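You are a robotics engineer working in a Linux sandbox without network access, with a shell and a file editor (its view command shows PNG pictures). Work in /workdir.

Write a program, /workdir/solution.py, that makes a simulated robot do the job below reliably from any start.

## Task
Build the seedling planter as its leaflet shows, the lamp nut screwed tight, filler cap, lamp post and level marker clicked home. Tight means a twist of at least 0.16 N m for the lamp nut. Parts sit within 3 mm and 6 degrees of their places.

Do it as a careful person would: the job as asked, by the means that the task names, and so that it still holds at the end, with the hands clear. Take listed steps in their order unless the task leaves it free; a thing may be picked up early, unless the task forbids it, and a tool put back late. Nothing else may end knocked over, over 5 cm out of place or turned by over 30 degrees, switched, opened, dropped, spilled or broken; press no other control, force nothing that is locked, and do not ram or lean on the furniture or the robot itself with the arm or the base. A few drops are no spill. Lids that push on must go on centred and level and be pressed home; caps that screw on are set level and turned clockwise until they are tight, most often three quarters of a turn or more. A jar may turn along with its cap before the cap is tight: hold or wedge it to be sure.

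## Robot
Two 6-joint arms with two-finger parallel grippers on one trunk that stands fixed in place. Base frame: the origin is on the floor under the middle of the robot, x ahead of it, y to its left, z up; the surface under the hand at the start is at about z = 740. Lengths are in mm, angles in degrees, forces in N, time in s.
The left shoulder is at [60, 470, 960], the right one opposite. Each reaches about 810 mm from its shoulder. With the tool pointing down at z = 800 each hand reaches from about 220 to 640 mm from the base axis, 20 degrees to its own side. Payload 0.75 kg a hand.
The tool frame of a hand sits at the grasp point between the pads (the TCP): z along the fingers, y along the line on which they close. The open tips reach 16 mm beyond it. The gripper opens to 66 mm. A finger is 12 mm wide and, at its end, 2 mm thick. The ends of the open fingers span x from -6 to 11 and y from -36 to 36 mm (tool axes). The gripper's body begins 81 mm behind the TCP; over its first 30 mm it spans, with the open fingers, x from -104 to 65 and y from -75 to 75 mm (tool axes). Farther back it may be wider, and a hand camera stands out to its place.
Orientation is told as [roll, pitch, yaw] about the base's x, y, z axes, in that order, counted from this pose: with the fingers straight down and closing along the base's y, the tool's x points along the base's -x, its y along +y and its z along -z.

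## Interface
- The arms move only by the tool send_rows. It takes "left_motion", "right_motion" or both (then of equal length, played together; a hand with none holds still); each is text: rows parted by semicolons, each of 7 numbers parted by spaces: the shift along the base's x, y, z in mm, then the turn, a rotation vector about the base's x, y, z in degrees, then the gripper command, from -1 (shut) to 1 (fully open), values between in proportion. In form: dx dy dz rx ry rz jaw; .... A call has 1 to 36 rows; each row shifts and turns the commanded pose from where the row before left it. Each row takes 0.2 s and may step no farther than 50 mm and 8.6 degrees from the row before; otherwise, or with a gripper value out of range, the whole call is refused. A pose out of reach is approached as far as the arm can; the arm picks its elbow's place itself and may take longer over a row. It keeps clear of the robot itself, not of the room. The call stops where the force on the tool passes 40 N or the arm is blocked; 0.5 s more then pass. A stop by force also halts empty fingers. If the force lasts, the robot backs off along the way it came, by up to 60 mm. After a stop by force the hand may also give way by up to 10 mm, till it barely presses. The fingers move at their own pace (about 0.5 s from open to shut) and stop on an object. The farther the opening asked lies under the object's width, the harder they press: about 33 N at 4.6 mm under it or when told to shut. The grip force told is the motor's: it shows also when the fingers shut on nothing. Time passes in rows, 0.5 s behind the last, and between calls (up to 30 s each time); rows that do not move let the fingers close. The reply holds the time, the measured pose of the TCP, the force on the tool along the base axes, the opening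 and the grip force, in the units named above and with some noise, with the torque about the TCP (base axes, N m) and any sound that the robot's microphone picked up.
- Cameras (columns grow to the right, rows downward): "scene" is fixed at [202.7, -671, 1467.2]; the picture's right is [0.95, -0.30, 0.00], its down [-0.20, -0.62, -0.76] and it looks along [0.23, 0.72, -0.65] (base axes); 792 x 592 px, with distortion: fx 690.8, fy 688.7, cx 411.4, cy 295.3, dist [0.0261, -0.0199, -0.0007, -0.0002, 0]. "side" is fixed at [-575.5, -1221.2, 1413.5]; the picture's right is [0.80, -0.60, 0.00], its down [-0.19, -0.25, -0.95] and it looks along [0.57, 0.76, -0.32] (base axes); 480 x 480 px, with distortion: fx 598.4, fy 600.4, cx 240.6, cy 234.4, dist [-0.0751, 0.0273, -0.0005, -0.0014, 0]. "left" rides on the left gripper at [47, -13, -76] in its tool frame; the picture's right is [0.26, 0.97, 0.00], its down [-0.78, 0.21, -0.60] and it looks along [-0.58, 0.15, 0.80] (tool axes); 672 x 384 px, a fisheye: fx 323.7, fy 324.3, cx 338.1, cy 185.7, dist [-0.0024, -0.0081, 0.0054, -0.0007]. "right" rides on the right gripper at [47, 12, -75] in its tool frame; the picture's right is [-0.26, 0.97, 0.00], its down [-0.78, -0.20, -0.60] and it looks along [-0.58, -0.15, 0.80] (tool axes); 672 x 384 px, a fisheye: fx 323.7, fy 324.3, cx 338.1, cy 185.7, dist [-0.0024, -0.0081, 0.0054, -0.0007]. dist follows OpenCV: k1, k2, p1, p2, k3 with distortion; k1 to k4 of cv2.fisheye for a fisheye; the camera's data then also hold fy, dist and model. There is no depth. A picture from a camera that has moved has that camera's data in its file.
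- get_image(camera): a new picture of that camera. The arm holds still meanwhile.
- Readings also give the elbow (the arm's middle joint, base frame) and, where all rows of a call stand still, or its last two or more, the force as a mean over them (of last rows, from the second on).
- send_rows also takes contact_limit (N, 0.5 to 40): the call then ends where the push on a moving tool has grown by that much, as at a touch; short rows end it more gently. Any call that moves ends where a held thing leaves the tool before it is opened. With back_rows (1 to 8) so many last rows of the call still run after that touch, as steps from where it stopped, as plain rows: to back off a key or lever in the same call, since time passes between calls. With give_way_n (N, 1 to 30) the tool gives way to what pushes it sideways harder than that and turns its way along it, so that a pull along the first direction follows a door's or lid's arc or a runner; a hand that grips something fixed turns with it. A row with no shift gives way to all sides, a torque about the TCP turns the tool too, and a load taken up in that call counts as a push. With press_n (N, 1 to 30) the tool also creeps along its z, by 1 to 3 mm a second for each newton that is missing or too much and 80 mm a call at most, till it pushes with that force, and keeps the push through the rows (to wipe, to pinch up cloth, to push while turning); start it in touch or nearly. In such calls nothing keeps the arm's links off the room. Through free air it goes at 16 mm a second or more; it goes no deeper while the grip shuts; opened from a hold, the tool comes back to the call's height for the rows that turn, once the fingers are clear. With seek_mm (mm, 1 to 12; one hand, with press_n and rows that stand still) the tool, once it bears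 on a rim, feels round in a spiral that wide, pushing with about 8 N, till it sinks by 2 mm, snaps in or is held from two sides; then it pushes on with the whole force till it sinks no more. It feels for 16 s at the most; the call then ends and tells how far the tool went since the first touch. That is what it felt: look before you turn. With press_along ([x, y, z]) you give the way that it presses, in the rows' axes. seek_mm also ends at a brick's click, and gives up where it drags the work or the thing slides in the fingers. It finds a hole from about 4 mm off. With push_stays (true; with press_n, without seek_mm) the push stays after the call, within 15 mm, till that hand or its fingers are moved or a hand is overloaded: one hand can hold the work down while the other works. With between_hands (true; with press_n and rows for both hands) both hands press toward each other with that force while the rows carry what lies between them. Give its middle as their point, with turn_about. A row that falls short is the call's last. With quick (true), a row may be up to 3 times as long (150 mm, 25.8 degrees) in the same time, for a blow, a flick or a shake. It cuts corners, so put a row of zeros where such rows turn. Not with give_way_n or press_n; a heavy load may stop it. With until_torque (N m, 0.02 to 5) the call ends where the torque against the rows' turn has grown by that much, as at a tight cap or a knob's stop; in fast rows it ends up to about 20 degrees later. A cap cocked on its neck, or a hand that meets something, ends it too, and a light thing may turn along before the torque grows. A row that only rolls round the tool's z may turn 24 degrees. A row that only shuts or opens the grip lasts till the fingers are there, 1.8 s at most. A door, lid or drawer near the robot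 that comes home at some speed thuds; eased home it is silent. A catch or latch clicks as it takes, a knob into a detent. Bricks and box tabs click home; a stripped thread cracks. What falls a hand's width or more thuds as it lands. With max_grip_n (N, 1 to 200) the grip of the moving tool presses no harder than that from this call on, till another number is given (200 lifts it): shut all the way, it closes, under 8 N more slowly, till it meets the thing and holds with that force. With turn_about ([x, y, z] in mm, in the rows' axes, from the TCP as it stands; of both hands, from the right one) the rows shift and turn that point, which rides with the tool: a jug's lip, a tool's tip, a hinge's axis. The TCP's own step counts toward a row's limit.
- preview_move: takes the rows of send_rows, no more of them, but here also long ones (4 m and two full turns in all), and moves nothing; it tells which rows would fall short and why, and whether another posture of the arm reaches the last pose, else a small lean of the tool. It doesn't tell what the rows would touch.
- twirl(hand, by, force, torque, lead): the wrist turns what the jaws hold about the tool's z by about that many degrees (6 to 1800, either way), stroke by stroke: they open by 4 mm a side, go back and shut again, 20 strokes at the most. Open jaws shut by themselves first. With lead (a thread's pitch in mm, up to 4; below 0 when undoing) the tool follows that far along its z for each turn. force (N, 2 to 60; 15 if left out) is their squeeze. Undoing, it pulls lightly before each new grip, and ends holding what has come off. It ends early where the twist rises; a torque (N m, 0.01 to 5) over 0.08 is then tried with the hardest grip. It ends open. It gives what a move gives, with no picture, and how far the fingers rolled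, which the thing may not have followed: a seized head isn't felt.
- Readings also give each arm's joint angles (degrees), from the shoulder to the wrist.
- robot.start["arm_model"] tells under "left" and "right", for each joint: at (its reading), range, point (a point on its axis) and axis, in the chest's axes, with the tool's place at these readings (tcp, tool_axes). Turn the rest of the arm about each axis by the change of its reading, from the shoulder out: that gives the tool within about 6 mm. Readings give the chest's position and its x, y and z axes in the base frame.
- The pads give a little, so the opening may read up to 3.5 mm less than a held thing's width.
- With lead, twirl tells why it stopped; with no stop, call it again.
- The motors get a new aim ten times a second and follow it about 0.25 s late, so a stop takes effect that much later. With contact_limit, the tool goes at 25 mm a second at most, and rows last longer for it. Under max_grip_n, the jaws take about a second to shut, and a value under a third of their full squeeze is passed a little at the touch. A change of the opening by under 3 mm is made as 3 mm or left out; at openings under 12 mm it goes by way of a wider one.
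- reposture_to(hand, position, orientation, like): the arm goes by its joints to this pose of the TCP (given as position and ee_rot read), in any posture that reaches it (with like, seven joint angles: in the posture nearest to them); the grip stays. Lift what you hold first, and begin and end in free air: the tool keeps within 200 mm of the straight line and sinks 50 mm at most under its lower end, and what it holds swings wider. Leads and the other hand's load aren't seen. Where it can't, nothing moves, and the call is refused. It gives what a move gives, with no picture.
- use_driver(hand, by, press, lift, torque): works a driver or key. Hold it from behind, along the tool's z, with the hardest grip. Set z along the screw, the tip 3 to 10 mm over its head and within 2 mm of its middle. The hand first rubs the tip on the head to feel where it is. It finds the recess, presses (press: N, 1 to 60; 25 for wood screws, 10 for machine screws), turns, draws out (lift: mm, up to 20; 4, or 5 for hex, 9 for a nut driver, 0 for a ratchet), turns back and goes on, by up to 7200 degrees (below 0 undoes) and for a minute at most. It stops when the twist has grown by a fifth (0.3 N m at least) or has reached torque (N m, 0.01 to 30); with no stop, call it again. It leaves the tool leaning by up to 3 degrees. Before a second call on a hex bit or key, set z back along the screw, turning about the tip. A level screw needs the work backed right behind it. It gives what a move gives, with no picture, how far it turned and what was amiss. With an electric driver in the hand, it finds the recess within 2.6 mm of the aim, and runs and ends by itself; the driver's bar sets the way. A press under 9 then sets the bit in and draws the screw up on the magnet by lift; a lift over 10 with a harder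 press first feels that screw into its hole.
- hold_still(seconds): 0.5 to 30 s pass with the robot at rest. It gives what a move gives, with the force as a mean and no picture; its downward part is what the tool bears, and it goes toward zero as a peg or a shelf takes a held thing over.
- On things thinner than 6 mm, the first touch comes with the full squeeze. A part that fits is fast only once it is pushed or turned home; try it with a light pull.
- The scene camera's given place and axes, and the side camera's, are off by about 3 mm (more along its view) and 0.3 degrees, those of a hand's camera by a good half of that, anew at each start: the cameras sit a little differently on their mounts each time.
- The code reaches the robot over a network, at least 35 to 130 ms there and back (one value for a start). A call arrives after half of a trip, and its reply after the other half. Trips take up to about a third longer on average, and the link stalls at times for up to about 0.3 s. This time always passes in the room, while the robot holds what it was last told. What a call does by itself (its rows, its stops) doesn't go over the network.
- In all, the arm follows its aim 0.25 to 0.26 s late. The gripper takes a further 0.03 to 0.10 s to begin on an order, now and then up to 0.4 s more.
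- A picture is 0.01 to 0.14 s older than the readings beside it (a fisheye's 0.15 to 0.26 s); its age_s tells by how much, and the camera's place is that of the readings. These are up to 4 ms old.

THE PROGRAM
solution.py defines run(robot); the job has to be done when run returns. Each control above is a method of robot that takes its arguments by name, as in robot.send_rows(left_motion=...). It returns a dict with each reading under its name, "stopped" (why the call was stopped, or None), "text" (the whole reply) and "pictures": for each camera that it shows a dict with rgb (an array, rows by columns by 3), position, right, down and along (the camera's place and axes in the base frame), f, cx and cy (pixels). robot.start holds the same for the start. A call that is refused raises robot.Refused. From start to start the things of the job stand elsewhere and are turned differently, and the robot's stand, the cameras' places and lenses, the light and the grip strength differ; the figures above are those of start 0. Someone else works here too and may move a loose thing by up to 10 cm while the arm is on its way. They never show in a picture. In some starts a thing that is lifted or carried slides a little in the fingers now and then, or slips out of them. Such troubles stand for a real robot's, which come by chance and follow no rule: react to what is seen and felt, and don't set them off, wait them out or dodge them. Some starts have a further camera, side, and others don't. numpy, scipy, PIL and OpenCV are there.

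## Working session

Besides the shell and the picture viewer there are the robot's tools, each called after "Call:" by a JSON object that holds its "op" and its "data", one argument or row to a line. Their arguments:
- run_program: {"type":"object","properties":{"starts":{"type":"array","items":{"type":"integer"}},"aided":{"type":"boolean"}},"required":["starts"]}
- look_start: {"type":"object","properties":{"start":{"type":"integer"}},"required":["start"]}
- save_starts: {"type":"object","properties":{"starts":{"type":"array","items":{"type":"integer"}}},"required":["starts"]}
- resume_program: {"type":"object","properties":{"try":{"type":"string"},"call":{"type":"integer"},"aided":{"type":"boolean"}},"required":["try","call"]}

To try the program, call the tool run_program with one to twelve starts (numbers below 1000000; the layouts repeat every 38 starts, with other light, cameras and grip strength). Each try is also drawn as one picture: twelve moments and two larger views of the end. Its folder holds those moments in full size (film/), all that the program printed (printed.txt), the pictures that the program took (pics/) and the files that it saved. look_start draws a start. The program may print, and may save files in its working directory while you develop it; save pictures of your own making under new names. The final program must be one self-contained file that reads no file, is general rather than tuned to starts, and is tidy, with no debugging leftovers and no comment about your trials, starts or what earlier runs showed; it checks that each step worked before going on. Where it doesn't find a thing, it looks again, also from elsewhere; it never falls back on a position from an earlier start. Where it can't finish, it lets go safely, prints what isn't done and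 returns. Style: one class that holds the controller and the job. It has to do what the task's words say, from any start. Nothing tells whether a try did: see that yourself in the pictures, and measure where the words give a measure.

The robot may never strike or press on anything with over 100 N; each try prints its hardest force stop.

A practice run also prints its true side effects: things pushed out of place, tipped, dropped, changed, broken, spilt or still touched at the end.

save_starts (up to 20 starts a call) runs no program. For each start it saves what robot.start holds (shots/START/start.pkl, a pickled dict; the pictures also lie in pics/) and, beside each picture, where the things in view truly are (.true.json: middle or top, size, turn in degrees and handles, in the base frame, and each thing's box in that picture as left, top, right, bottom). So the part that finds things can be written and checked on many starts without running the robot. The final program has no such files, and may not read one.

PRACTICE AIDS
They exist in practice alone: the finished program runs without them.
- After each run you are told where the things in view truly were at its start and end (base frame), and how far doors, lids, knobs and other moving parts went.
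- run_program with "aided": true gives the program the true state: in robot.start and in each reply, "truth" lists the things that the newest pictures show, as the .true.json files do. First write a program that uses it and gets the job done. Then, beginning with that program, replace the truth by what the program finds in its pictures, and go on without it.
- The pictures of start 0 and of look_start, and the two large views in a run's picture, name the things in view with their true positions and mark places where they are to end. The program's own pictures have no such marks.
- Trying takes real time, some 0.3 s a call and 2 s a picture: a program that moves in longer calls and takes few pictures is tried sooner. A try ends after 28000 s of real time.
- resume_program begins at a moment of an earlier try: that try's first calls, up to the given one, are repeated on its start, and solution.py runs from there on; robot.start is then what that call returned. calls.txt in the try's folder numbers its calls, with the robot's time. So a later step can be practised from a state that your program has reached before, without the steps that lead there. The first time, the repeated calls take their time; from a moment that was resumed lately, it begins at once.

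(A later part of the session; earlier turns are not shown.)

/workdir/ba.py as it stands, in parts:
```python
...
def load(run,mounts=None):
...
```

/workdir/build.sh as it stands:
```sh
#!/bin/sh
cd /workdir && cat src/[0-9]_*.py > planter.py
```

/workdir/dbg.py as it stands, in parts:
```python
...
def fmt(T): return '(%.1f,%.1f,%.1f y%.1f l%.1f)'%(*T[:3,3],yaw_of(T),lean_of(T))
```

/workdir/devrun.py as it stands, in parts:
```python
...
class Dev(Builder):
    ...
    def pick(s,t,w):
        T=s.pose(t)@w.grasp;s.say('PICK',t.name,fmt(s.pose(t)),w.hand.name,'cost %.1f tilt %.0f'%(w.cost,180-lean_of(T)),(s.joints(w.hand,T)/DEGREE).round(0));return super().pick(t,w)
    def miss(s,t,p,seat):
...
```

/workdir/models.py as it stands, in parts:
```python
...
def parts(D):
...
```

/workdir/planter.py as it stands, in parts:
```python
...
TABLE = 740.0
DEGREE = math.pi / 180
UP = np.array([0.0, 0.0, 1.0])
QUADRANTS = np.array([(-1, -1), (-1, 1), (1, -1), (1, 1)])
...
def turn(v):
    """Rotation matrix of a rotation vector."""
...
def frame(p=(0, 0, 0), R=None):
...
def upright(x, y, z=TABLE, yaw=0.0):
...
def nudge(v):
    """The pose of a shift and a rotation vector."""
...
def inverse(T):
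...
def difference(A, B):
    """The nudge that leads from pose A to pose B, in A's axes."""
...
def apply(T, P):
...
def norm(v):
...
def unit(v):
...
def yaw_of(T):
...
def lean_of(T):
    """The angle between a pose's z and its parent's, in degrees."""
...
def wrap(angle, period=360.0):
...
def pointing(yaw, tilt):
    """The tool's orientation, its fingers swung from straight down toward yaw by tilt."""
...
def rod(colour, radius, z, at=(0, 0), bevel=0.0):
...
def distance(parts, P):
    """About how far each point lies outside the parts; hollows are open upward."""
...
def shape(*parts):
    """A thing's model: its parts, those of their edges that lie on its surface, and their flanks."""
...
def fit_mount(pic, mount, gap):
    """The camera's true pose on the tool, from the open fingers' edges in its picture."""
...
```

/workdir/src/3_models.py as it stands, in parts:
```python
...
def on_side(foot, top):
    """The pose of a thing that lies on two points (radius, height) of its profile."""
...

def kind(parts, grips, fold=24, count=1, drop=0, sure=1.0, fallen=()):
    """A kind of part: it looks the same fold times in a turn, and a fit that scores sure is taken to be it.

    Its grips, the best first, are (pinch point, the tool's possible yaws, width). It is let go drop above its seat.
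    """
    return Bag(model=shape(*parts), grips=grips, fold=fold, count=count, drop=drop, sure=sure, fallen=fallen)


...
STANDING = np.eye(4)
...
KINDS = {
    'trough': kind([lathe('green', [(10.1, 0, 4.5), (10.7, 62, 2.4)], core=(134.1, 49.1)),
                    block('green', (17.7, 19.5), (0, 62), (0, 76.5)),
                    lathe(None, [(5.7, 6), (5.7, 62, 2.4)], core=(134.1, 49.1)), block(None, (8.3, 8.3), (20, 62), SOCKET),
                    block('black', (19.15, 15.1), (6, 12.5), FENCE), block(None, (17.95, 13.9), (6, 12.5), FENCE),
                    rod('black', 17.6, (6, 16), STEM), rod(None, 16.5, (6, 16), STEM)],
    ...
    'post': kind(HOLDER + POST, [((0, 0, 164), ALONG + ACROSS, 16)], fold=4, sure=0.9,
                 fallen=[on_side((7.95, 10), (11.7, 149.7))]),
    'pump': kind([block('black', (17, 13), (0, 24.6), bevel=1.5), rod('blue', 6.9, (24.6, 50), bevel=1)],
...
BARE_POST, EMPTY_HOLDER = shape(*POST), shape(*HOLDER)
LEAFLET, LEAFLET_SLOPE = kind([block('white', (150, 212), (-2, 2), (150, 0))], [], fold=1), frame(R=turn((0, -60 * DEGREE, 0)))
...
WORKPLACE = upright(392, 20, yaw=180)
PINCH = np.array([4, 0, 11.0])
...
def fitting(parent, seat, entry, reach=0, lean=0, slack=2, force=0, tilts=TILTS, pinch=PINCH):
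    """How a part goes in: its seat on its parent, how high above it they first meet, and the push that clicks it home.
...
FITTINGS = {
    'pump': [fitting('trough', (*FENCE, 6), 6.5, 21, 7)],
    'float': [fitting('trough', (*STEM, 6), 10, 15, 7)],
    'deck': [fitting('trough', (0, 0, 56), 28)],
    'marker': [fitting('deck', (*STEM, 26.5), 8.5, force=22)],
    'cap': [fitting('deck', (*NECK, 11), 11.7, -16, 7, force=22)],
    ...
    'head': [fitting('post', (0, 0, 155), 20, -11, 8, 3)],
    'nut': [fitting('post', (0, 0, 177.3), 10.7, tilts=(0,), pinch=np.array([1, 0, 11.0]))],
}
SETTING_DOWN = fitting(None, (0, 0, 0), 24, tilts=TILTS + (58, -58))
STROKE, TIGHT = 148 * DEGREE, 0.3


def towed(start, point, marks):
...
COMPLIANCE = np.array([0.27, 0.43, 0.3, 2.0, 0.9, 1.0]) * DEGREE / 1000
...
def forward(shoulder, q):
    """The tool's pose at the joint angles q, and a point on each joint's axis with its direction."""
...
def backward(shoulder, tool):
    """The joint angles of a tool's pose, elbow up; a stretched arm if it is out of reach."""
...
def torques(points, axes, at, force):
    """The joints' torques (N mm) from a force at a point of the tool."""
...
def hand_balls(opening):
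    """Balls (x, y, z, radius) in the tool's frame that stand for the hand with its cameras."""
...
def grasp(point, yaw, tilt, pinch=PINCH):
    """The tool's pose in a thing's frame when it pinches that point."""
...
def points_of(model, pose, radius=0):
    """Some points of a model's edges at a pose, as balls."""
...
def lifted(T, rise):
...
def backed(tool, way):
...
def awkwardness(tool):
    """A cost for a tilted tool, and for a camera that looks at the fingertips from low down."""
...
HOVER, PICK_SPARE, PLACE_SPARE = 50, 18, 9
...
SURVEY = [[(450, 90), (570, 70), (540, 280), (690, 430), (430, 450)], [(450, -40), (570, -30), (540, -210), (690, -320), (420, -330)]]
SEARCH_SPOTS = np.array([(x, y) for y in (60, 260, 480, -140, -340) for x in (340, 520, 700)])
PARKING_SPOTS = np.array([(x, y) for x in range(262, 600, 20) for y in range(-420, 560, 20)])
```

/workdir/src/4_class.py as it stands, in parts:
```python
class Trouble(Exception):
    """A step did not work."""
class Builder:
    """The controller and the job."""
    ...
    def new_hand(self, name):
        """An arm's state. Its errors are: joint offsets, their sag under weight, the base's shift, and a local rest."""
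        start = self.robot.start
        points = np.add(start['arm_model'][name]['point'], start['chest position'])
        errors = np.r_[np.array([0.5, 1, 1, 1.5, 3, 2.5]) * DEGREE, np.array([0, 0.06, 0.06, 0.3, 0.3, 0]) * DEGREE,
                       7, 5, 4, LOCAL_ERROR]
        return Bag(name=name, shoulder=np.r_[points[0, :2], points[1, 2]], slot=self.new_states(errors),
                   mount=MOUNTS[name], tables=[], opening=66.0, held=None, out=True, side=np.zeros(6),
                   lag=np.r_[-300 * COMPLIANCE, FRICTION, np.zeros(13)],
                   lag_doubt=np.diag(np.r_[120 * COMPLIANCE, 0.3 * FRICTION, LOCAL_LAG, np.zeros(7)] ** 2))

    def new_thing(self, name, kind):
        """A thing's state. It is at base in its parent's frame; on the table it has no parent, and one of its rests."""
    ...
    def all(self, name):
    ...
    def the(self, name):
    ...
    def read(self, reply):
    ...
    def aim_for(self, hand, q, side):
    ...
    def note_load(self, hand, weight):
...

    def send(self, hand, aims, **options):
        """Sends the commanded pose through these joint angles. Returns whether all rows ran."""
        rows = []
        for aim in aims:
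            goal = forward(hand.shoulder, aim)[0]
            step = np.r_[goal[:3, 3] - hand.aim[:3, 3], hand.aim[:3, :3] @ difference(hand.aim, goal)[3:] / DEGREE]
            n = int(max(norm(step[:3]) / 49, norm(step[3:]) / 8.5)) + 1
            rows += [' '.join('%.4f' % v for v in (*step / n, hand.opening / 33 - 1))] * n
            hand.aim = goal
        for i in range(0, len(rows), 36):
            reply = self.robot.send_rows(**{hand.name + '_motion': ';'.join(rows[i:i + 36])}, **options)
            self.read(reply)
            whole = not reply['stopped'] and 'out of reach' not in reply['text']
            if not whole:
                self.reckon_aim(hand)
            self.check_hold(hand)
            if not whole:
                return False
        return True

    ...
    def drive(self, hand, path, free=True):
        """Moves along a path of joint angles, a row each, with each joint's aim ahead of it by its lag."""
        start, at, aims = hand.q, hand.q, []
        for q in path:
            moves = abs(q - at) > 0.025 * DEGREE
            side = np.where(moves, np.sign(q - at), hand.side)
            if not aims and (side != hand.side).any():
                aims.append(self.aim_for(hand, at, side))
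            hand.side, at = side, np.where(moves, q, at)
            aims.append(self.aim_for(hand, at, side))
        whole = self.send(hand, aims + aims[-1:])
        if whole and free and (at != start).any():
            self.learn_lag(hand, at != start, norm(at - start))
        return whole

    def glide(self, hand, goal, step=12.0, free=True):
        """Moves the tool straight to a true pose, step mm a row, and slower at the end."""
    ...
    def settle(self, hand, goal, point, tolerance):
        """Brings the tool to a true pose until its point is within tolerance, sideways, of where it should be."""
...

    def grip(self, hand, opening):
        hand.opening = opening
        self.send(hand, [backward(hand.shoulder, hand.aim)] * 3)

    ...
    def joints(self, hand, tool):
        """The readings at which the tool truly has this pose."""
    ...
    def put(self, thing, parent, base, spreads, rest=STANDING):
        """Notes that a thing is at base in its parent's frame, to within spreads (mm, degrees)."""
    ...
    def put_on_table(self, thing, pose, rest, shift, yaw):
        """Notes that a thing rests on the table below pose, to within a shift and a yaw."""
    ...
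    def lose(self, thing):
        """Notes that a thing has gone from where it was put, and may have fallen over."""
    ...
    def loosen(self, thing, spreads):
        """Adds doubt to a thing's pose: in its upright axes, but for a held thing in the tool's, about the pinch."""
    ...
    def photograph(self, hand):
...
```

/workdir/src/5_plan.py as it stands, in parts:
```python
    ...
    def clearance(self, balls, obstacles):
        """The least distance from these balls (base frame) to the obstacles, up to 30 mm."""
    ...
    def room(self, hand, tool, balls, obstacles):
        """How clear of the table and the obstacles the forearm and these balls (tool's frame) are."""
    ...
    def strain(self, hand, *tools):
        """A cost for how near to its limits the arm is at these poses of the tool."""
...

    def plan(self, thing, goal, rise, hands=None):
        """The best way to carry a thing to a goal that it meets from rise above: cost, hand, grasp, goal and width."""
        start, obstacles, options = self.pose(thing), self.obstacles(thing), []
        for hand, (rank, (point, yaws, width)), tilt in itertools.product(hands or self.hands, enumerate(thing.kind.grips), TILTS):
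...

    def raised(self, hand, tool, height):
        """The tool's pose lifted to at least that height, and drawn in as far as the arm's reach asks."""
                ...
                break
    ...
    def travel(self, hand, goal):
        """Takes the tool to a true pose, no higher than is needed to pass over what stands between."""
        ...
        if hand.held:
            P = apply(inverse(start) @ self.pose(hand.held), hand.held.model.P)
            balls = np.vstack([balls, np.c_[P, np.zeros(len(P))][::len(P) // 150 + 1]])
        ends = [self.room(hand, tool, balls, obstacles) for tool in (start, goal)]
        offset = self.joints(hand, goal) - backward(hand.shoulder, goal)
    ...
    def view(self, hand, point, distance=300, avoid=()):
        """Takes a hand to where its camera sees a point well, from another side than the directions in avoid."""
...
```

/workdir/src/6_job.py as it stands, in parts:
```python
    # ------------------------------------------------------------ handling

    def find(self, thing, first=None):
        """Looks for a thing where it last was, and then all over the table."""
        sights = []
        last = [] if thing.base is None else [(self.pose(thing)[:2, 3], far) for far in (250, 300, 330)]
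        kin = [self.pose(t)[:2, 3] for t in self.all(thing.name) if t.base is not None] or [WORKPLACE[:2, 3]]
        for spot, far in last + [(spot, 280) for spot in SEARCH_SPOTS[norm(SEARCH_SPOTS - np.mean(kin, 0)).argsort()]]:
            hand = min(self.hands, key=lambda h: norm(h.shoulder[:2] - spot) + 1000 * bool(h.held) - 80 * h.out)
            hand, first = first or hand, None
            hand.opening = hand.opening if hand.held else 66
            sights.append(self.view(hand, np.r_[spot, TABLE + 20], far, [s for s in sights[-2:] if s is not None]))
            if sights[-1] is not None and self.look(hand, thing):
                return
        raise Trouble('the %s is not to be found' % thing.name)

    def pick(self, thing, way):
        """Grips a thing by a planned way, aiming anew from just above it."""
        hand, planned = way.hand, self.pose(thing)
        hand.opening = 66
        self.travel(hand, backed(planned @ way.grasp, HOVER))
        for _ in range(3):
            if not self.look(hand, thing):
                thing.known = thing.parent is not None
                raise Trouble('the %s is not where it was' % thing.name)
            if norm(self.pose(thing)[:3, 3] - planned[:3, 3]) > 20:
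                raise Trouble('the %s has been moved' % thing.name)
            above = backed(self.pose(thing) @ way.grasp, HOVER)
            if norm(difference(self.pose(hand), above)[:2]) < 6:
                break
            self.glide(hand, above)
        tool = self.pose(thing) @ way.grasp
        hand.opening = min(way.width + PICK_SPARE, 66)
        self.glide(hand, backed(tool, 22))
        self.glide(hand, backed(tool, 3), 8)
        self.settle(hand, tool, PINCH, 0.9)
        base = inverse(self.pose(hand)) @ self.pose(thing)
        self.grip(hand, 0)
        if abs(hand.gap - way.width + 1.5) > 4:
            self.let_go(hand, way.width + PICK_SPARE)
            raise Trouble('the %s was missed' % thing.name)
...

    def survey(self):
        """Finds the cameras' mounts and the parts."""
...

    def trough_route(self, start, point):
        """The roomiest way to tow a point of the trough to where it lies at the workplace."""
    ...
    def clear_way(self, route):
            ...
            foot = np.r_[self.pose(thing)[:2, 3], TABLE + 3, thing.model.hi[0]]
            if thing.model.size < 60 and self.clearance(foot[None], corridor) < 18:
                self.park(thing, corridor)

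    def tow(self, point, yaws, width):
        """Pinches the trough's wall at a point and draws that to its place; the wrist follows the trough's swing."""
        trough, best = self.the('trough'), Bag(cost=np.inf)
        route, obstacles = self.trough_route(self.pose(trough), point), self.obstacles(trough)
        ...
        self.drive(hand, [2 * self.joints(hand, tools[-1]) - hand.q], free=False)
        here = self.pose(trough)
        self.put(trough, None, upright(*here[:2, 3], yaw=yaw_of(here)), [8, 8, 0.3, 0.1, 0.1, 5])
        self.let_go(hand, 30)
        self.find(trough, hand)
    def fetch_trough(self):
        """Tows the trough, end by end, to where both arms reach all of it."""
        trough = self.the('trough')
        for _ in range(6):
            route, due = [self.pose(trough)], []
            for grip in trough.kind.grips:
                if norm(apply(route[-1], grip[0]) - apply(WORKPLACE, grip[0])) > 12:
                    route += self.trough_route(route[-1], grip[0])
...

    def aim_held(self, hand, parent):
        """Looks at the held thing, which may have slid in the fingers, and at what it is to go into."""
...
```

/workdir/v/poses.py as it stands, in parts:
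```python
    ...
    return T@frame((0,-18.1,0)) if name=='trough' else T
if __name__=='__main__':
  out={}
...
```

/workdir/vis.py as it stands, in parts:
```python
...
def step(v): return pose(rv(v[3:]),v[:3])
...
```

```bash
cd /workdir && python - <<'EOF'
def sub(f,a,b):
    s=open(f).read();assert s.count(a)==1,(f,a,s.count(a));open(f,'w').write(s.replace(a,b))
f='src/5_plan.py'
s=open(f).read()
a=s.index('    def plan(');b=s.index('    def raised(')
s=s[:a]+'''    def grip_room(self, hand, tool, width, picking, obstacles):
        """How clear the hand is where it picks up or lets go a thing of that width, and on its way from there."""
        opening = min(width + (PICK_SPARE if picking else PLACE_SPARE), 66)
        balls = hand_balls(opening)
        balls[:, 3] -= 6 * (balls[:, 2] > 0)
        least = self.room(hand, tool, balls, obstacles)
        if least >= 1:
            least = min(least, self.room(hand, backed(tool, HOVER / 2), balls, obstacles),
                        self.room(hand, backed(tool, HOVER), hand_balls(66 if picking else opening), obstacles))
        return least

    def plan(self, thing, start, goal, how, ignored=None):
        """The best way to carry a thing from start to goal: its cost, the hand, the grasp and the thing's spin at the goal."""
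        obstacles, turns, options = self.obstacles(thing, ignored), np.arange(0, 360, 360 // thing.kind.fold), []
        for hand, (rank, (point, yaws, width)), tilt in itertools.product(self.hands, enumerate(thing.kind.grips), how.tilts):
            picks, places = {}, {}
            for yaw in yaws:
                tool = start @ grasp(point, yaw, tilt, how.pinch)
                picks[yaw] = self.strain(hand, tool, backed(tool, HOVER), lifted(tool, 40)) + awkwardness(tool) / 3
            for yaw in np.unique(np.add.outer(yaws, turns) % 360):
                tool = goal @ grasp(point, yaw, tilt, how.pinch)
                places[yaw] = self.strain(hand, tool, lifted(tool, how.entry + 16)) + awkwardness(tool)
            for yaw, spin in itertools.product(yaws, turns):
                cost = picks[yaw] + places[(yaw + spin) % 360] + rank
                if cost < np.inf:
                    options.append((cost + abs(wrap(yaw_of(goal) + spin - yaw_of(start))) / 600,
                                    hand, point, width, tilt, yaw, spin))
        best, rooms = Bag(cost=np.inf), {}
        for cost, hand, point, width, tilt, yaw, spin in sorted(options, key=lambda option: option[0]):
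            if cost > best.cost:
                break
            for picking, pose, angle in ((True, start, yaw), (False, lifted(goal, thing.kind.drop), (yaw + spin) % 360)):
                key = picking, hand.name, point, width, tilt, angle
                if key not in rooms:
                    rooms[key] = self.grip_room(hand, pose @ grasp(point, angle, tilt, how.pinch), width, picking, obstacles)
                cost += np.inf if rooms[key] < 1 else (max(8 - rooms[key], 0) / 4) ** 2
            if cost < best.cost:
                best = Bag(cost=cost, hand=hand, grasp=grasp(point, yaw, tilt, how.pinch), spin=upright(0, 0, 0, spin),
                           width=width)
        return best

    def free_seats(self, thing, kept_clear=()):
        """Poses on the table, well apart from each other and from all else, for a thing to be set down at; the near first."""
        start, obstacles, given = self.pose(thing), self.obstacles(thing) + list(kept_clear), []
        turns = range(0, 360, 45) if thing.model.size > 60 else [0]
        for spot in sorted(PARKING_SPOTS, key=lambda spot: norm(spot - start[:2, 3]) + spot[0]):
            if all(norm(spot - other) > 45 for other in given):
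                for seat in (upright(*spot, yaw=yaw_of(start) + angle) @ thing.kind.parked for angle in turns):
                    if self.clearance(points_of(thing.model, seat, 10), obstacles) >= 30:
                        given.append(spot)
                        yield seat

'''+s[b:]
open(f,'w').write(s)
sub(f,'''            P = apply(inverse(start) @ self.pose(hand.held), hand.held.model.P)
            balls = np.vstack([balls, np.c_[P, np.zeros(len(P))][::len(P) // 150 + 1]])
''','''            balls = np.vstack([balls, points_of(hand.held.model, inverse(start) @ self.pose(hand.held))])
''')
f='src/3_models.py'
sub(f,"def kind(parts, grips, fold=24, count=1, drop=0, sure=1.0, fallen=()):","def kind(parts, grips, fold=24, count=1, drop=0, sure=1.0, fallen=(), stands=True):")
sub(f,"    return Bag(model=shape(*parts), grips=grips, fold=fold, count=count, drop=drop, sure=sure, fallen=fallen)",
"""    return Bag(model=shape(*parts), grips=grips, fold=fold, count=count, drop=drop, sure=sure, fallen=fallen,
               parked=STANDING if stands else fallen[0])""")
sub(f,"fallen=[on_side((7.95, 10), (11.7, 149.7))]),","fallen=[on_side((7.95, 10), (11.7, 149.7))], stands=False),")
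sub(f,"(0, 0, 177.3), 10.7, tilts","(0, 0, 182.6), 5.4, tilts")
f='src/4_class.py'
sub(f,'''    def send(self, hand, aims, **options):
        """Sends the commanded pose through these joint angles. Returns whether all rows ran."""''','''    def send(self, hand, aims, row_turn=8.5, **options):
        """Sends the commanded pose through these joint angles. Returns whether all rows ran."""''')
sub(f,"norm(step[3:]) / 8.5))","norm(step[3:]) / row_turn))")
sub(f,'''            self.read(reply)
            whole = not reply''','''            self.read(reply)
            hand.stopped = reply['stopped']
            whole = not reply''')
sub(f,'''        if whole and free and (at != start).any():''','''        if free and hand.stopped:
            raise Trouble('the %s hand has met something' % hand.name)
        if whole and free and (at != start).any():''')
sub(f,'''    def grip(self, hand, opening):''','''    def roll(self, hand, angle, **options):
        """Rolls the tool to that angle of its last joint; the other joints are aimed at the middle of their friction."""
        if hand.side[:5].any():
            hand.side = np.zeros(6)
            self.send(hand, [self.aim_for(hand, hand.q, hand.side)])
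        aim = backward(hand.shoulder, hand.aim)
        aims = np.linspace(aim, np.r_[aim[:5], angle], int(abs(angle - aim[5]) / (20 * DEGREE)) + 2)
        self.send(hand, [*aims[1:], aims[-1]], 24, **options)

    def grip(self, hand, opening):''')
sub(f,"held=None, out=True, side","held=None, out=True, stopped=None, side")

f='src/6_job.py'
s=open(f).read()
a=s.index('    def survey(');b=s.index('    def trough_route(');c=s.index('    def aim_held(')
tow=s[b:c]
tow=tow.replace('''            if thing.model.size < 60 and self.clearance(foot[None], corridor) < 18:
                self.park(thing, corridor)
''','''            if thing.model.size < 60 and self.clearance(foot[None], corridor) < 18:
                if not thing.known:
                    self.find(thing)
                    raise Trouble('the %s has been moved' % thing.name)
                self.park(thing, corridor)
''').replace('''        here = self.pose(trough)
        self.put(trough, None, upright(*here[:2, 3], yaw=yaw_of(here)), [8, 8, 0.3, 0.1, 0.1, 5])
''','''        self.put_on_table(trough, self.pose(trough), STANDING, 8, 5)
''').replace('''        for _ in range(6):
            route, due''','''        for _ in range(6):
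            if not trough.known:
                self.find(trough)
            route, due''')
new='''    # ------------------------------------------------------------ handling

    def find(self, thing, first=None):
        """Looks for a thing where it last was, and then all over the table."""
        sights = []
        last = [] if thing.base is None else [(self.pose(thing)[:2, 3], far) for far in (250, 300, 330)]
        kin = [self.pose(t)[:2, 3] for t in self.all(thing.name) if t.base is not None] or [WORKPLACE[:2, 3]]
        for spot, far in last + [(spot, 280) for spot in SEARCH_SPOTS[norm(SEARCH_SPOTS - np.mean(kin, 0)).argsort()]]:
            hand = min(self.hands, key=lambda h: norm(h.shoulder[:2] - spot) - 80 * h.out)
            hand, first = first or hand, None
            hand.opening = 66
            sights.append(self.view(hand, np.r_[spot, TABLE + 20], far, [s for s in sights[-2:] if s is not None]))
            if sights[-1] is not None and self.look(hand, thing):
                return
        raise Trouble('the %s is not to be found' % thing.name)

    def pick(self, thing, way):
        """Grips a thing by a planned way, aiming anew from just above it."""
        hand, planned, rest = way.hand, self.pose(thing), thing.rest
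        hand.opening = 66
        self.travel(hand, backed(planned @ way.grasp, HOVER))
        for _ in range(3):
            if not self.look(hand, thing):
                self.lose(thing)
                raise Trouble('the %s is not where it was' % thing.name)
            shift = difference(planned, self.pose(thing))
            if norm(shift[:3]) > 20 or norm(shift[3:]) > 15 * DEGREE or thing.rest is not rest:
                raise Trouble('the %s has been moved' % thing.name)
            above = backed(self.pose(thing) @ way.grasp, HOVER)
            if norm(difference(self.pose(hand), above)[:2]) < 6:
                break
            self.glide(hand, above)
        tool = self.pose(thing) @ way.grasp
        hand.opening = min(way.width + PICK_SPARE, 66)
        self.glide(hand, backed(tool, 22))
        self.glide(hand, backed(tool, 3), 8)
        self.settle(hand, tool, PINCH, 0.9)
        base = inverse(self.pose(hand)) @ self.pose(thing)
        self.grip(hand, 0)
        if abs(hand.gap - way.width + 1.5) > 4:
            self.let_go(hand, way.width + PICK_SPARE)
            self.loosen(thing, [5, 5, 0, 0, 0, 0])
            raise Trouble('the %s was missed' % thing.name)
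        base[1, 3] -= apply(base @ way.grasp, PINCH)[1]
        self.put(thing, hand, base, [1, 0.5, 1, 0.8, 1, 1.2])
        hand.held = thing

    def take(self, thing, way):
        """Grips a thing, lifts it clear, and sees how it sits in the fingers."""
        hand, in_holder = way.hand, thing.name == 'post' and thing.model is not BARE_POST
        rise = 45 if thing.parent else 34 if in_holder else 22
        self.pick(thing, way)
        if in_holder:
            thing.model = BARE_POST
            self.fixtures.append((EMPTY_HOLDER, self.pose(thing)))
        self.note_load(hand, thing.model.size / 200)
        self.glide(hand, lifted(self.pose(hand), rise), free=False)
        self.look(hand, thing)

    def let_go(self, hand, opening):
        """Opens the fingers and draws them back."""
        hand.held = None
        self.note_load(hand, 0)
        self.grip(hand, min(opening, 66))
        self.glide(hand, backed(self.pose(hand), 45), 14, free=False)

    def tool_for(self, hand, parent, seat, rise):
        """The tool's pose that holds its thing at a seat in the parent's frame, but higher by rise."""
        held = hand.held
        return self.pose(parent) @ lifted(seat, rise) @ inverse(held.base @ nudge(self.x[held.slot]))

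    def miss(self, thing, parent, seat):
        """Where a thing is from its seat."""
        return difference(self.pose(parent) @ seat, self.pose(thing))

    def set_down(self, hand, seat, spin):
        """Sets the held thing down at a free seat on the table."""
        thing = hand.held
        self.travel(hand, self.tool_for(hand, None, seat @ spin, 20))
        self.look(hand, thing)
        self.glide(hand, self.tool_for(hand, None, seat @ spin, -1.5), 7, free=False)
        self.put_on_table(thing, self.pose(thing), thing.kind.parked @ spin, 2, 3)
        self.let_go(hand, hand.gap + PICK_SPARE)

    def park(self, thing, kept_clear, onward=None):
        """Moves a thing to a free seat, if need be one from which it is easily taken to its onward fitting."""
        start = self.pose(thing)
        least = self.plan(thing, start, start, SETTING_DOWN).cost
        for seat in itertools.islice(self.free_seats(thing, kept_clear), 60 * (least < np.inf)):
            if onward is None or self.plan(thing, seat, self.goal(onward), onward).cost < EASY:
                way = self.plan(thing, start, seat, SETTING_DOWN)
                if way.cost < least + 3:
                    self.take(thing, way)
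                    self.set_down(way.hand, seat, way.spin)
                    return True
        return False

    def free_hand(self, hand):
        """Sets down what a hand holds."""
        thing = hand.held
        if thing.name == 'trough':
            self.put_on_table(thing, self.pose(thing), STANDING, 8, 5)
            return self.let_go(hand, 30)
        obstacles, options = self.obstacles(thing), []
        for seat in itertools.islice(self.free_seats(thing), 24):
            for angle in range(0, 360, max(360 // thing.kind.fold, 30)):
                tool = self.tool_for(hand, None, seat @ upright(0, 0, 0, angle), 0)
                options.append((self.strain(hand, tool, lifted(tool, 40)) + awkwardness(tool) + len(options) / 200,
                                tool, seat, upright(0, 0, 0, angle)))
        for cost, tool, seat, spin in sorted(options, key=lambda option: option[0]):
            if cost < np.inf and self.grip_room(hand, tool, hand.gap, True, obstacles) > 2:
                return self.set_down(hand, seat, spin)
        raise Trouble('no place to set the %s down' % thing.name)

    # ------------------------------------------------------------ the trough

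    def survey(self):
        """Finds the cameras' mounts and the parts."""
        for hand in self.hands:
            hand.mount = fit_mount(self.photograph(hand), hand.mount, hand.gap)
            self.look(hand)
        for hand, spots in zip(self.hands[::-1], SURVEY[::-1]):
            for spot in spots:
                if self.view(hand, np.r_[spot, TABLE + 20]) is not None:
                    self.look(hand)

    def find_all(self):
        """Seeks the parts not yet seen, and the leaflet, which stands behind the trough and is to be kept clear of."""
        for thing in self.things:
            if not thing.known:
                self.find(thing)
        leaflet, behind = self.new_thing('leaflet', LEAFLET), self.pose(self.the('trough'))[:3, 3] + [140, 0, 0]
        self.put(leaflet, None, frame(behind) @ LEAFLET_SLOPE, [25, 35, 1, 0.2, 1, 3], LEAFLET_SLOPE)
        hand, sights = self.hands[0], []
        while len(sights) < 3 and not leaflet.seen:
            sights.append(self.view(hand, behind, 330, [s for s in sights if s is not None]))
            self.look(hand, leaflet)
            leaflet.known = True
        self.fixtures.append((leaflet.model, self.pose(leaflet)))
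        self.floor = 0

'''+tow+'''    # ------------------------------------------------------------ fitting parts

    def goal(self, how):
        return self.pose(self.the(how.parent)) @ how.seat

    def guides(self, parent):
        """A parent, and the large parts that are fitted to it and so show where it is."""
        return [parent] + [t for t in self.things if t.parent is parent and t.done and t.model.size > 100]

    def aim_held(self, hand, parent):
        """Looks at the held thing, which may have slid in the fingers, and at what it is to go into."""
        self.look(hand, hand.held, *self.guides(parent))
        if not any(guide.seen for guide in self.guides(parent)):
            raise Trouble('the %s is not seen' % parent.name)

    def bear(self, hand, stages):
        """Moves the held thing through stages of (true pose, force at its foot, rows); the joints' give makes the force."""
        held, path, q = hand.held, [], hand.q
        in_tool = held.base @ nudge(self.x[held.slot])
        for pose, force, rows in stages:
            goal = self.joints(hand, pose @ inverse(in_tool))
            tool, points, axes = forward(hand.shoulder, goal)
            goal = goal + COMPLIANCE * torques(points, axes, (tool @ in_tool)[:3, 3], force)
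            path += list(np.linspace(q, goal, rows + 1)[1:])
            q = goal
        return self.drive(hand, path, free=False)

    def lead_in(self, hand, parent, seat, how, attempt):
        """Starts the held thing in its seat. If it is to lean, one side dips in first and feels its way to the wall.

        Each attempt takes another side; a thing that goes in level is then aimed a little toward that side.
        """
        thing, foot = hand.held, hand.held.model.lo[2] * UP
        balls, obstacles = hand_balls(hand.gap), self.obstacles(thing)
        slack = -np.sign(how.reach) * how.slack if how.lean else 1.3 * (attempt > 0)

        def leaning(side, shift, rise, share=1.0):
            tipped = frame(shift * side + rise * UP + foot, turn(share * how.lean * np.cross(UP, side))) @ frame(-foot)
            return seat @ frame(how.entry * UP) @ tipped

        def cost(side):
            tool = self.tool_for(hand, parent, leaning(side, slack, 0), 0)
            return self.strain(hand, tool) + max(6 - self.room(hand, tool, balls, obstacles), 0)

        sides = sorted(((cost(side), side) for side in np.c_[unit(QUADRANTS), np.zeros(4)]), key=lambda entry: entry[0])
        if sides[0][0] > 14:
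            raise Trouble('the %s sits badly in the fingers' % thing.name)
        sides = [side for rating, side in sides if rating < sides[0][0] + 4]
        side = sides[attempt % len(sides)]
        above = self.tool_for(hand, parent, leaning(side, slack, abs(how.reach) * how.lean + 4), 0)
        self.glide(hand, above, 8)
        self.settle(hand, above, apply(inverse(self.pose(hand)) @ self.pose(thing), foot), 0.9)
        place = self.pose(parent)
        toward = np.sign(how.reach) * (place @ seat)[:3, :3] @ side
        stages = [(leaning(side, slack, 0), -2 * UP, 3), (leaning(side, 0, 0), 3 * toward - 2 * UP, 4),
                  (leaning(side, 0, -2, 0.6), 2 * toward - 2 * UP, 2), (leaning(side, 0, -4, 0), -2 * UP, 3)]
        if not how.lean:
            stages = [(leaning(side, slack, -5), -1.5 * UP, 4)]
        self.bear(hand, [(place @ pose, force, rows) for pose, force, rows in stages])

    def push(self, hand, force):
        """Presses the held thing straight down, harder and harder up to about that force, until it snaps in."""
        pose = self.pose(hand.held)
        for share in np.linspace(0.2, 1, 6):
            if self.snaps or not self.bear(hand, [(pose, -share * force * UP, 1)]):
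                break
        self.bear(hand, [(self.pose(hand.held), 0 * UP, 1)])

    def insert(self, hand, parent, seat, how):
        """Lowers the held thing into its seat and clicks it home; where it lands on the rim, it is lifted and aimed anew."""
        thing = hand.held
        self.snaps = 0
        for attempt in range(5):
            self.travel(hand, self.tool_for(hand, parent, seat, how.entry + 14))
            self.aim_held(hand, parent)
            self.lead_in(hand, parent, seat, how, attempt)
            self.look(hand, thing, *self.guides(parent))
            miss = self.miss(thing, parent, seat)
            if not self.snaps and (miss[2] > how.entry - 2 or norm(miss[3:5]) > 6 * DEGREE):
                continue
            if not self.snaps:
                self.bear(hand, [(self.pose(parent) @ lifted(seat, thing.kind.drop), -1.5 * UP * (not thing.kind.drop), 4)])
            if how.force:
                self.push(hand, how.force)
            if self.snaps if how.force else self.miss(thing, parent, seat)[2] < thing.kind.drop + max(how.entry / 2.5, 7):
                return
        raise Trouble('the %s does not go in' % thing.name)

    def check_seat(self, hand, thing, how):
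        """Sees that a thing sits in its seat; if in doubt, from another side too."""
        parent, sights = thing.parent, [self.pose(hand)[:3, 2]]
        for again in (True, False):
            self.look(hand, thing, *self.guides(parent))
            miss = self.miss(thing, parent, how.seat)
            if how.force or thing.seen and norm(miss[:3]) < 3 and norm(miss[3:5]) < 5 * DEGREE:
                return
            if again:
                hand.opening = 66
                self.view(hand, apply(self.pose(thing), thing.model.middle), 170, sights)
        if not thing.seen:
            self.lose(thing)
        raise Trouble('the %s does not sit in its place' % thing.name)

    def make_handy(self, thing, how):
        """Brings a thing nearer, or else sets aside the neighbour that keeps the hand from it. Returns whether either went."""
        if self.park(thing, [], how):
            return True
        start = self.pose(thing)
        around = [(shape(rod('black', 90, (0, 50))), inverse(upright(*start[:2, 3])), start[:3, 3])]
        loose = [t for t in self.things if t is not thing and t.known and not t.parent and t.name != 'trough']
        return any(self.plan(thing, start, start, SETTING_DOWN, other).cost < np.inf
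                   and self.park(other, around, FITTINGS[other.name][0] if other.name == 'post' else None)
                   for other in sorted(loose, key=lambda t: norm(self.pose(t)[:3, 3] - start[:3, 3]))[:3])

    def choose(self, name, how):
        """The loose part of that name that is best taken to its seat next, and the way to do it."""
        for moves in range(4):
            loose, options = [t for t in self.all(name) if not t.done], []
            for thing in [self.the('trough')] + loose:
                if not thing.known:
                    self.find(thing)
            loose.sort(key=lambda t: min(norm(h.shoulder - self.pose(t)[:3, 3]) for h in self.hands))
            for thing in [t for t in loose if t.parent] or loose:
                options.append((thing, self.plan(thing, self.pose(thing), self.goal(how), how)))
                if options[-1][1].cost < EASY:
                    return options[-1]
            thing, way = min(options, key=lambda option: option[1].cost)
            if moves == 3 or way.cost < EASY + 3 * moves or not self.make_handy(thing, how):
                break
        if way.cost == np.inf:
            raise Trouble('no way to carry the %s' % name)
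        return thing, way

    def fit_in(self, name, how):
        """Takes a part from where it is to its seat."""
        thing, way = self.choose(name, how)
        hand, parent = way.hand, self.the(how.parent)
        self.take(thing, way)
        self.insert(hand, parent, how.seat @ way.spin, how)
        if name == 'nut':
            self.roll(hand, -STROKE)
            self.wind(hand)
        self.put(thing, parent, how.seat, [0.8, 0.8, 0.8, 1.2, 1.2, 1.2 * (thing.kind.fold < 24)])
        self.let_go(hand, way.width + PLACE_SPARE)
        self.check_seat(hand, thing, how)
        thing.done = True

    def wind(self, hand):
        """Turns the gripped nut clockwise through one stroke, and in small steps once it resists. Returns whether it is tight."""
        twists = [0, 0]
        while hand.q[5] < STROKE - 12 * DEGREE and len(twists) < 40:
            if max(twists[-2:]) < 0.12:
                self.roll(hand, STROKE - 8 * DEGREE, until_torque=0.08)
            self.roll(hand, hand.q[5] + 8 * DEGREE)
            twists.append(hand.twist)
            if np.mean(twists[-2:]) > TIGHT:
                return True
        return False

    def tighten(self):
        """Screws the lamp nut down, stroke by stroke, until it is tight on the lamp head."""
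        nut, head = self.the('nut'), self.the('head')

        def centred(hand):
            tool = frame(apply(self.pose(nut), 20.5 * UP), self.pose(nut.parent)[:3, :3]) @ pointing(0, 0)
            return tool @ frame(R=turn((0, 0, hand.q[5] - self.joints(hand, tool)[5])))

        hand = min(self.hands, key=lambda hand: self.strain(hand, centred(hand)))
        hand.opening = 46
        self.travel(hand, backed(centred(hand), 25))
        for _ in range(11):
            self.roll(hand, -STROKE)
            self.put(nut, nut.parent, frame(self.miss(nut, nut.parent, STANDING)[2] * UP), [0.4, 0.4, 1.5, 0.5, 0.5, 0])
            if not self.look(hand, nut, head) and not nut.seen:
                raise Trouble('the nut is not seen on the post')
            self.settle(hand, centred(hand), PINCH, 0.8)
            self.grip(hand, 0)
            tight = hand.gap > 24 and self.wind(hand)
            self.grip(hand, 46)
            if tight:
                self.let_go(hand, 46)
                self.loosen(head, [0.3, 0.3, 0.3, 2, 2, 2])
                self.loosen(nut, [0, 0, 1.5, 0, 0, 0])
                self.look(hand, nut, head)
                if self.miss(nut, head, frame(head.model.hi[2] * UP))[2] > 3:
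                    raise Trouble('the nut binds above the lamp head')
                return
        raise Trouble('the nut does not get tight')

    # ------------------------------------------------------------ the job

    def insist(self, step, *arguments):
        """Does a step; after a trouble the hands are freed, and it is tried again."""
        for tries_left in range(5, -1, -1):
            try:
                for hand in self.hands:
                    if hand.held:
                        self.free_hand(hand)
                return step(*arguments)
            except Trouble as trouble:
                print('Trouble: %s.' % trouble)
                if not tries_left:
                    raise

    def withdraw(self):
        """Lets go of all, and takes the hands clear."""
        for hand in sorted(self.hands, key=lambda hand: not hand.out):
            try:
                self.insist(self.rest, hand)
            except Trouble:
                print('The %s hand could not be taken clear.' % hand.name)

    def build(self):
        steps = [('look over the table', self.survey), ('find the parts', self.find_all), ('fetch the trough', self.fetch_trough),
                 *[('fit the ' + name, self.fit_in, name, how) for name, fittings in FITTINGS.items() for how in fittings],
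                 ('tighten the nut', self.tighten)]
        try:
            while steps:
                self.insist(*steps[0][1:])
                del steps[0]
            print('The planter is built.')
        except Trouble:
            print('Not done: %s.' % ', '.join(step[0] for step in steps))
        self.withdraw()


def run(robot):
    Builder(robot).build()
'''
open(f,'w').write(new)
sub('src/3_models.py',"STROKE, TIGHT = 148 * DEGREE, 0.3\n","STROKE, TIGHT = 148 * DEGREE, 0.3\nEASY = 6\n")
EOF
./build.sh; cat > v/dry.py <<'EOF'
"""kinematic dry run: dry.py [-v] layouts..."""
import sys;sys.path.insert(0,'/workdir')
from dbg import *
import pickle,time,traceback
PO=pickle.load(open('/workdir/v/poses.pkl','rb'))
LEAF={0:(724,150),1:(724,70),2:(730,40),3:(741,68),6:(722,30),10:(720,-5),13:(717,42),14:(712,-35),15:(730,-15),17:(741,38),18:(731,55),22:(726,38),30:(718,-22),33:(730,55)}
def layout(k):
    P=dict(PO[k]);P['post']=[upright(686,-296 if k else -194)]
    if 'nut' in P and P['nut'][0][1,3]>0: del P['nut']
    for n in('cap','nut'):
        j=k
        while n not in P:
            j=(j+1)%38;c=PO[j].get(n)
            if c and c[0][1,3]<200 and min(distance(KINDS[m].model.parts,apply(inverse(T),c[0][:3,3]+[0,0,9])[None])[0] for m in P for T in P[m])>45: P[n]=c
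    return P
class R:
    def __init__(s,st): s.start=st
class Dry(Builder):
    def __init__(s,k,v):
        super().__init__(R(pickle.load(open('/workdir/shots/%d/start.pkl'%k,'rb'))));s.v=v;s.t=0;s.pics=0;s.notes=[];s.worst=99;s.parks=0
        for n,Ts in layout(k).items():
            for t,T in zip(s.all(n),Ts): s.put(t,None,T,[0]*6)
        s.floor=0;tr=s.pose(s.the('trough'));s.fixtures.append((LEAFLET.model,upright(*LEAF.get(k,(tr[0,3]+140,tr[1,3])))@LEAFLET_SLOPE))
        for h,o in zip(s.hands,(2.5,2.5)): s.x[h.slot.start+4]=o*DEGREE
    def survey(s): pass
    def find_all(s): pass
    def send(s,h,aims,*a,**k): s.t+=.2*len(aims)+.6;return True
    def roll(s,h,a,**k): s.t+=.2*abs(a-h.q[5])/.35+1;s.turned=getattr(s,'turned',0)+max(a-h.q[5],0);h.q=np.r_[h.q[:5],a];h.twist=.35*(s.turned>38)
    def drive(s,h,path,free=True,**k):
        s.t+=.2*len(path)+1;h.q=np.array(path[-1])
        if min(q[4] for q in path)<6*DEGREE or max(abs(q[5]) for q in path)>178*DEGREE: s.notes.append('LIMIT')
        return True
    def bear(s,h,st): return super().bear(h,[(p,0*f,r) for p,f,r in st])
    def grip(s,h,o): h.opening=o;h.gap=max(o,getattr(s,'w',0)-1);s.t+=1.2
    def look(s,h,*w,**k):
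        s.pics+=1
        for t in w:
            t.seen=True
            if t.name=='nut' and t.done: t.base=frame((0,0,178))
        return True
    def push(s,h,*a): s.t+=3;s.snaps=1
    def insist(s,f,*a): return f(*a)
    def set_down(s,h,*a): s.notes[-1]+='P';return super().set_down(h,*a)
    def pick(s,t,w):
        s.w=w.width;T=s.pose(t)@w.grasp;tilt=(180-lean_of(w.grasp))*np.sign(-w.grasp[2,0])
        if s.v: print('PICK',t.name,fmt(s.pose(t)),w.hand.name,'cost %.1f tilt %.0f'%(w.cost,tilt),(s.joints(w.hand,T)/DEGREE).round(0))
        s.notes.append('%s%s%.0f/%.0f'%(t.name[:3],w.hand.name[0].upper(),w.cost,tilt));return super().pick(t,w)
    def let_go(s,h,o):
        if s.v and h.held: print('   drop',fmt(s.pose(h.held)),(h.q/DEGREE).round(0))
        return super().let_go(h,o)
    def job(s):
        s.fetch_trough()
        for n,fs in FITTINGS.items():
            for how in fs: s.fit_in(n,how)
        s.tighten();s.withdraw()
def one(a):
    k,v=a;b=Dry(k,v);t=time.time()
    try: b.job()
    except Exception as e:
        b.notes.append('\n   FAIL '+(repr(e) if isinstance(e,Trouble) and not v else traceback.format_exc()))
    return '%d t=%d pics=%d cpu=%.0f %s'%(k,b.t,b.pics,time.time()-t,' '.join(n for n in b.notes if v or not n.endswith(('0/0','0/10','0/-10'))))
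if __name__=='__main__':
    v='-v' in sys.argv;ks=[int(a) for a in sys.argv[1:] if a!='-v'] or range(38)
    import multiprocessing as mp
    for r in (map if v else mp.Pool(2).imap)(one,[(k,v) for k in ks]): print(r,flush=True)
EOF
OMP_NUM_THREADS=1 timeout 550 python v/dry.py -v 3 2>&1 | cut -c1-330
```

```text
PICK pump (443.0,155.0,740.0 y-123.0 l0.0) left cost 1.6 tilt 20 [-40.  35.  11.   6.  22. -13.]
   drop (262.0,160.0,740.0 y57.0 l0.0) [-53.  36.  10.  -8.  61. 164.]
PICK float (413.0,79.0,740.0 y0.0 l0.0) left cost 0.0 tilt 0 [-48.  48. -21.   0.  61.  -3.]
   drop (302.0,220.0,740.0 y0.0 l0.0) [-46.  21.  30.   0.  37.  -1.]
PICK cap (435.9,6.5,740.0 y0.0 l0.0) left cost 0.3 tilt -10 [-53.  58. -36.   7.  58. 139.]
   drop (262.0,-100.0,740.0 y-90.0 l0.0) [ -68.   60.  -40.   -7.   60. -140.]
PICK marker (409.3,-45.3,740.0 y0.0 l0.0) right cost 0.0 tilt 0 [ 51.  55. -31.  -0.  63.   6.]
   drop (302.0,-160.0,740.0 y0.0 l0.0) [52. 30. 19.  0. 38.  7.]
PICK trough (545.9,48.4,740.0 y-88.0 l0.0) right cost 0.2 tilt -10 [  40.   58.  -45.   -7.   66. -140.]
   drop (384.7,76.2,740.0 y-157.1 l0.0) [ 72.  54. -37.  -7.  78. -39.]
PICK trough (384.7,76.2,740.0 y-157.1 l0.0) left cost 0.2 tilt 10 [-40.  39.  -6.  11.  51. -69.]
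   drop (392.7,18.7,740.0 y-179.3 l0.0) [-44.  56. -39.   8.  64. -47.]
PICK pump (262.0,160.0,740.0 y57.0 l0.0) left cost 2.0 tilt -20 [-53.  37.   8.  -7.  62. -16.]
   drop (438.0,-9.0,746.0 y-179.3 l0.0) [ -47.   55.  -30.  -17.   49. -129.]
PICK float (302.0,220.0,740.0 y0.0 l0.0) left cost 0.0 tilt 0 [ -45.   20.   31.    0.   36. -120.]
   drop (288.1,-12.6,746.0 y-179.3 l0.0) [ -64.   47.  -22.   -0.   62. -140.]
PICK deck (526.0,291.0,740.0 y3.0 l0.0) left cost 0.4 tilt -10 [-17.  49. -21.  -4.  68. -19.]
   drop (392.7,18.7,796.0 y-179.3 l0.0) [-58.  50. -33.   9.  66. 118.]
PICK marker (302.0,-160.0,740.0 y0.0 l0.0) right cost 0.0 tilt 0 [52. 30. 20. -0. 37. 52.]
   drop (288.1,-12.6,822.5 y-179.3 l0.0) [ 63.  39. -17.  -0.  66.  62.]
PICK cap (262.0,-100.0,740.0 y-90.0 l0.0) right cost 0.7 tilt -20 [51. 36. 12. 27. 46. 62.]
   drop (498.0,-10.1,807.0 y-179.3 l0.0) [ 43.  55. -41.  12.  57. 142.]
PICK pot (397.0,400.0,740.0 y0.0 l0.0) left cost 0.0 tilt 0 [-11.  20.  31.   0.  36. -56.]
   drop (287.4,39.4,774.5 y-179.3 l0.0) [ -62.   35.   -7.    0.   59. -107.]
PICK pot (516.0,432.0,740.0 y0.0 l0.0) left cost 0.0 tilt 0 [ -4.  35.   2.   0.  50. -64.]
   drop (357.4,40.2,774.5 y-179.3 l0.0) [ -55.   42.  -19.    0.   65. -116.]
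PICK pot (602.0,398.0,740.0 y0.0 l0.0) left cost 0.0 tilt 0 [ -7.  51. -29.   0.  65. -67.]
   drop (427.4,41.1,774.5 y-179.3 l0.0) [ -49.   52.  -38.   -0.   74. -110.]
3 t=359 pics=56 cpu=10 pumL2/20P floL0/0P capL0/-10P marR0/0P troR0/-10 troL0/10 pumL2/-20 floL0/0 decL0/-10 marR0/0 capR1/-20 potL0/0 potL0/0 potL0/0 
   FAIL Traceback (most recent call last):
  File "/workdir/v/dry.py", line 58, in one
    try: b.job()
         ~~~~~^^
  File "/workdir/v/dry.py", line 54, in job
    for how in fs: s.fit_in(n,how)
                   ~~~~~~~~^^^^^^^
  File "/workdir/planter.py", line 1571, in fit_in
    thing, way = self.choose(name, how)
                 ~~~~~~~~~~~^^^^^^^^^^^
  File "/workdir/planter.py", line 1566, in choose
    raise Trouble('no way to carry the %s' % name)
planter.Trouble: no way to carry the pot
```

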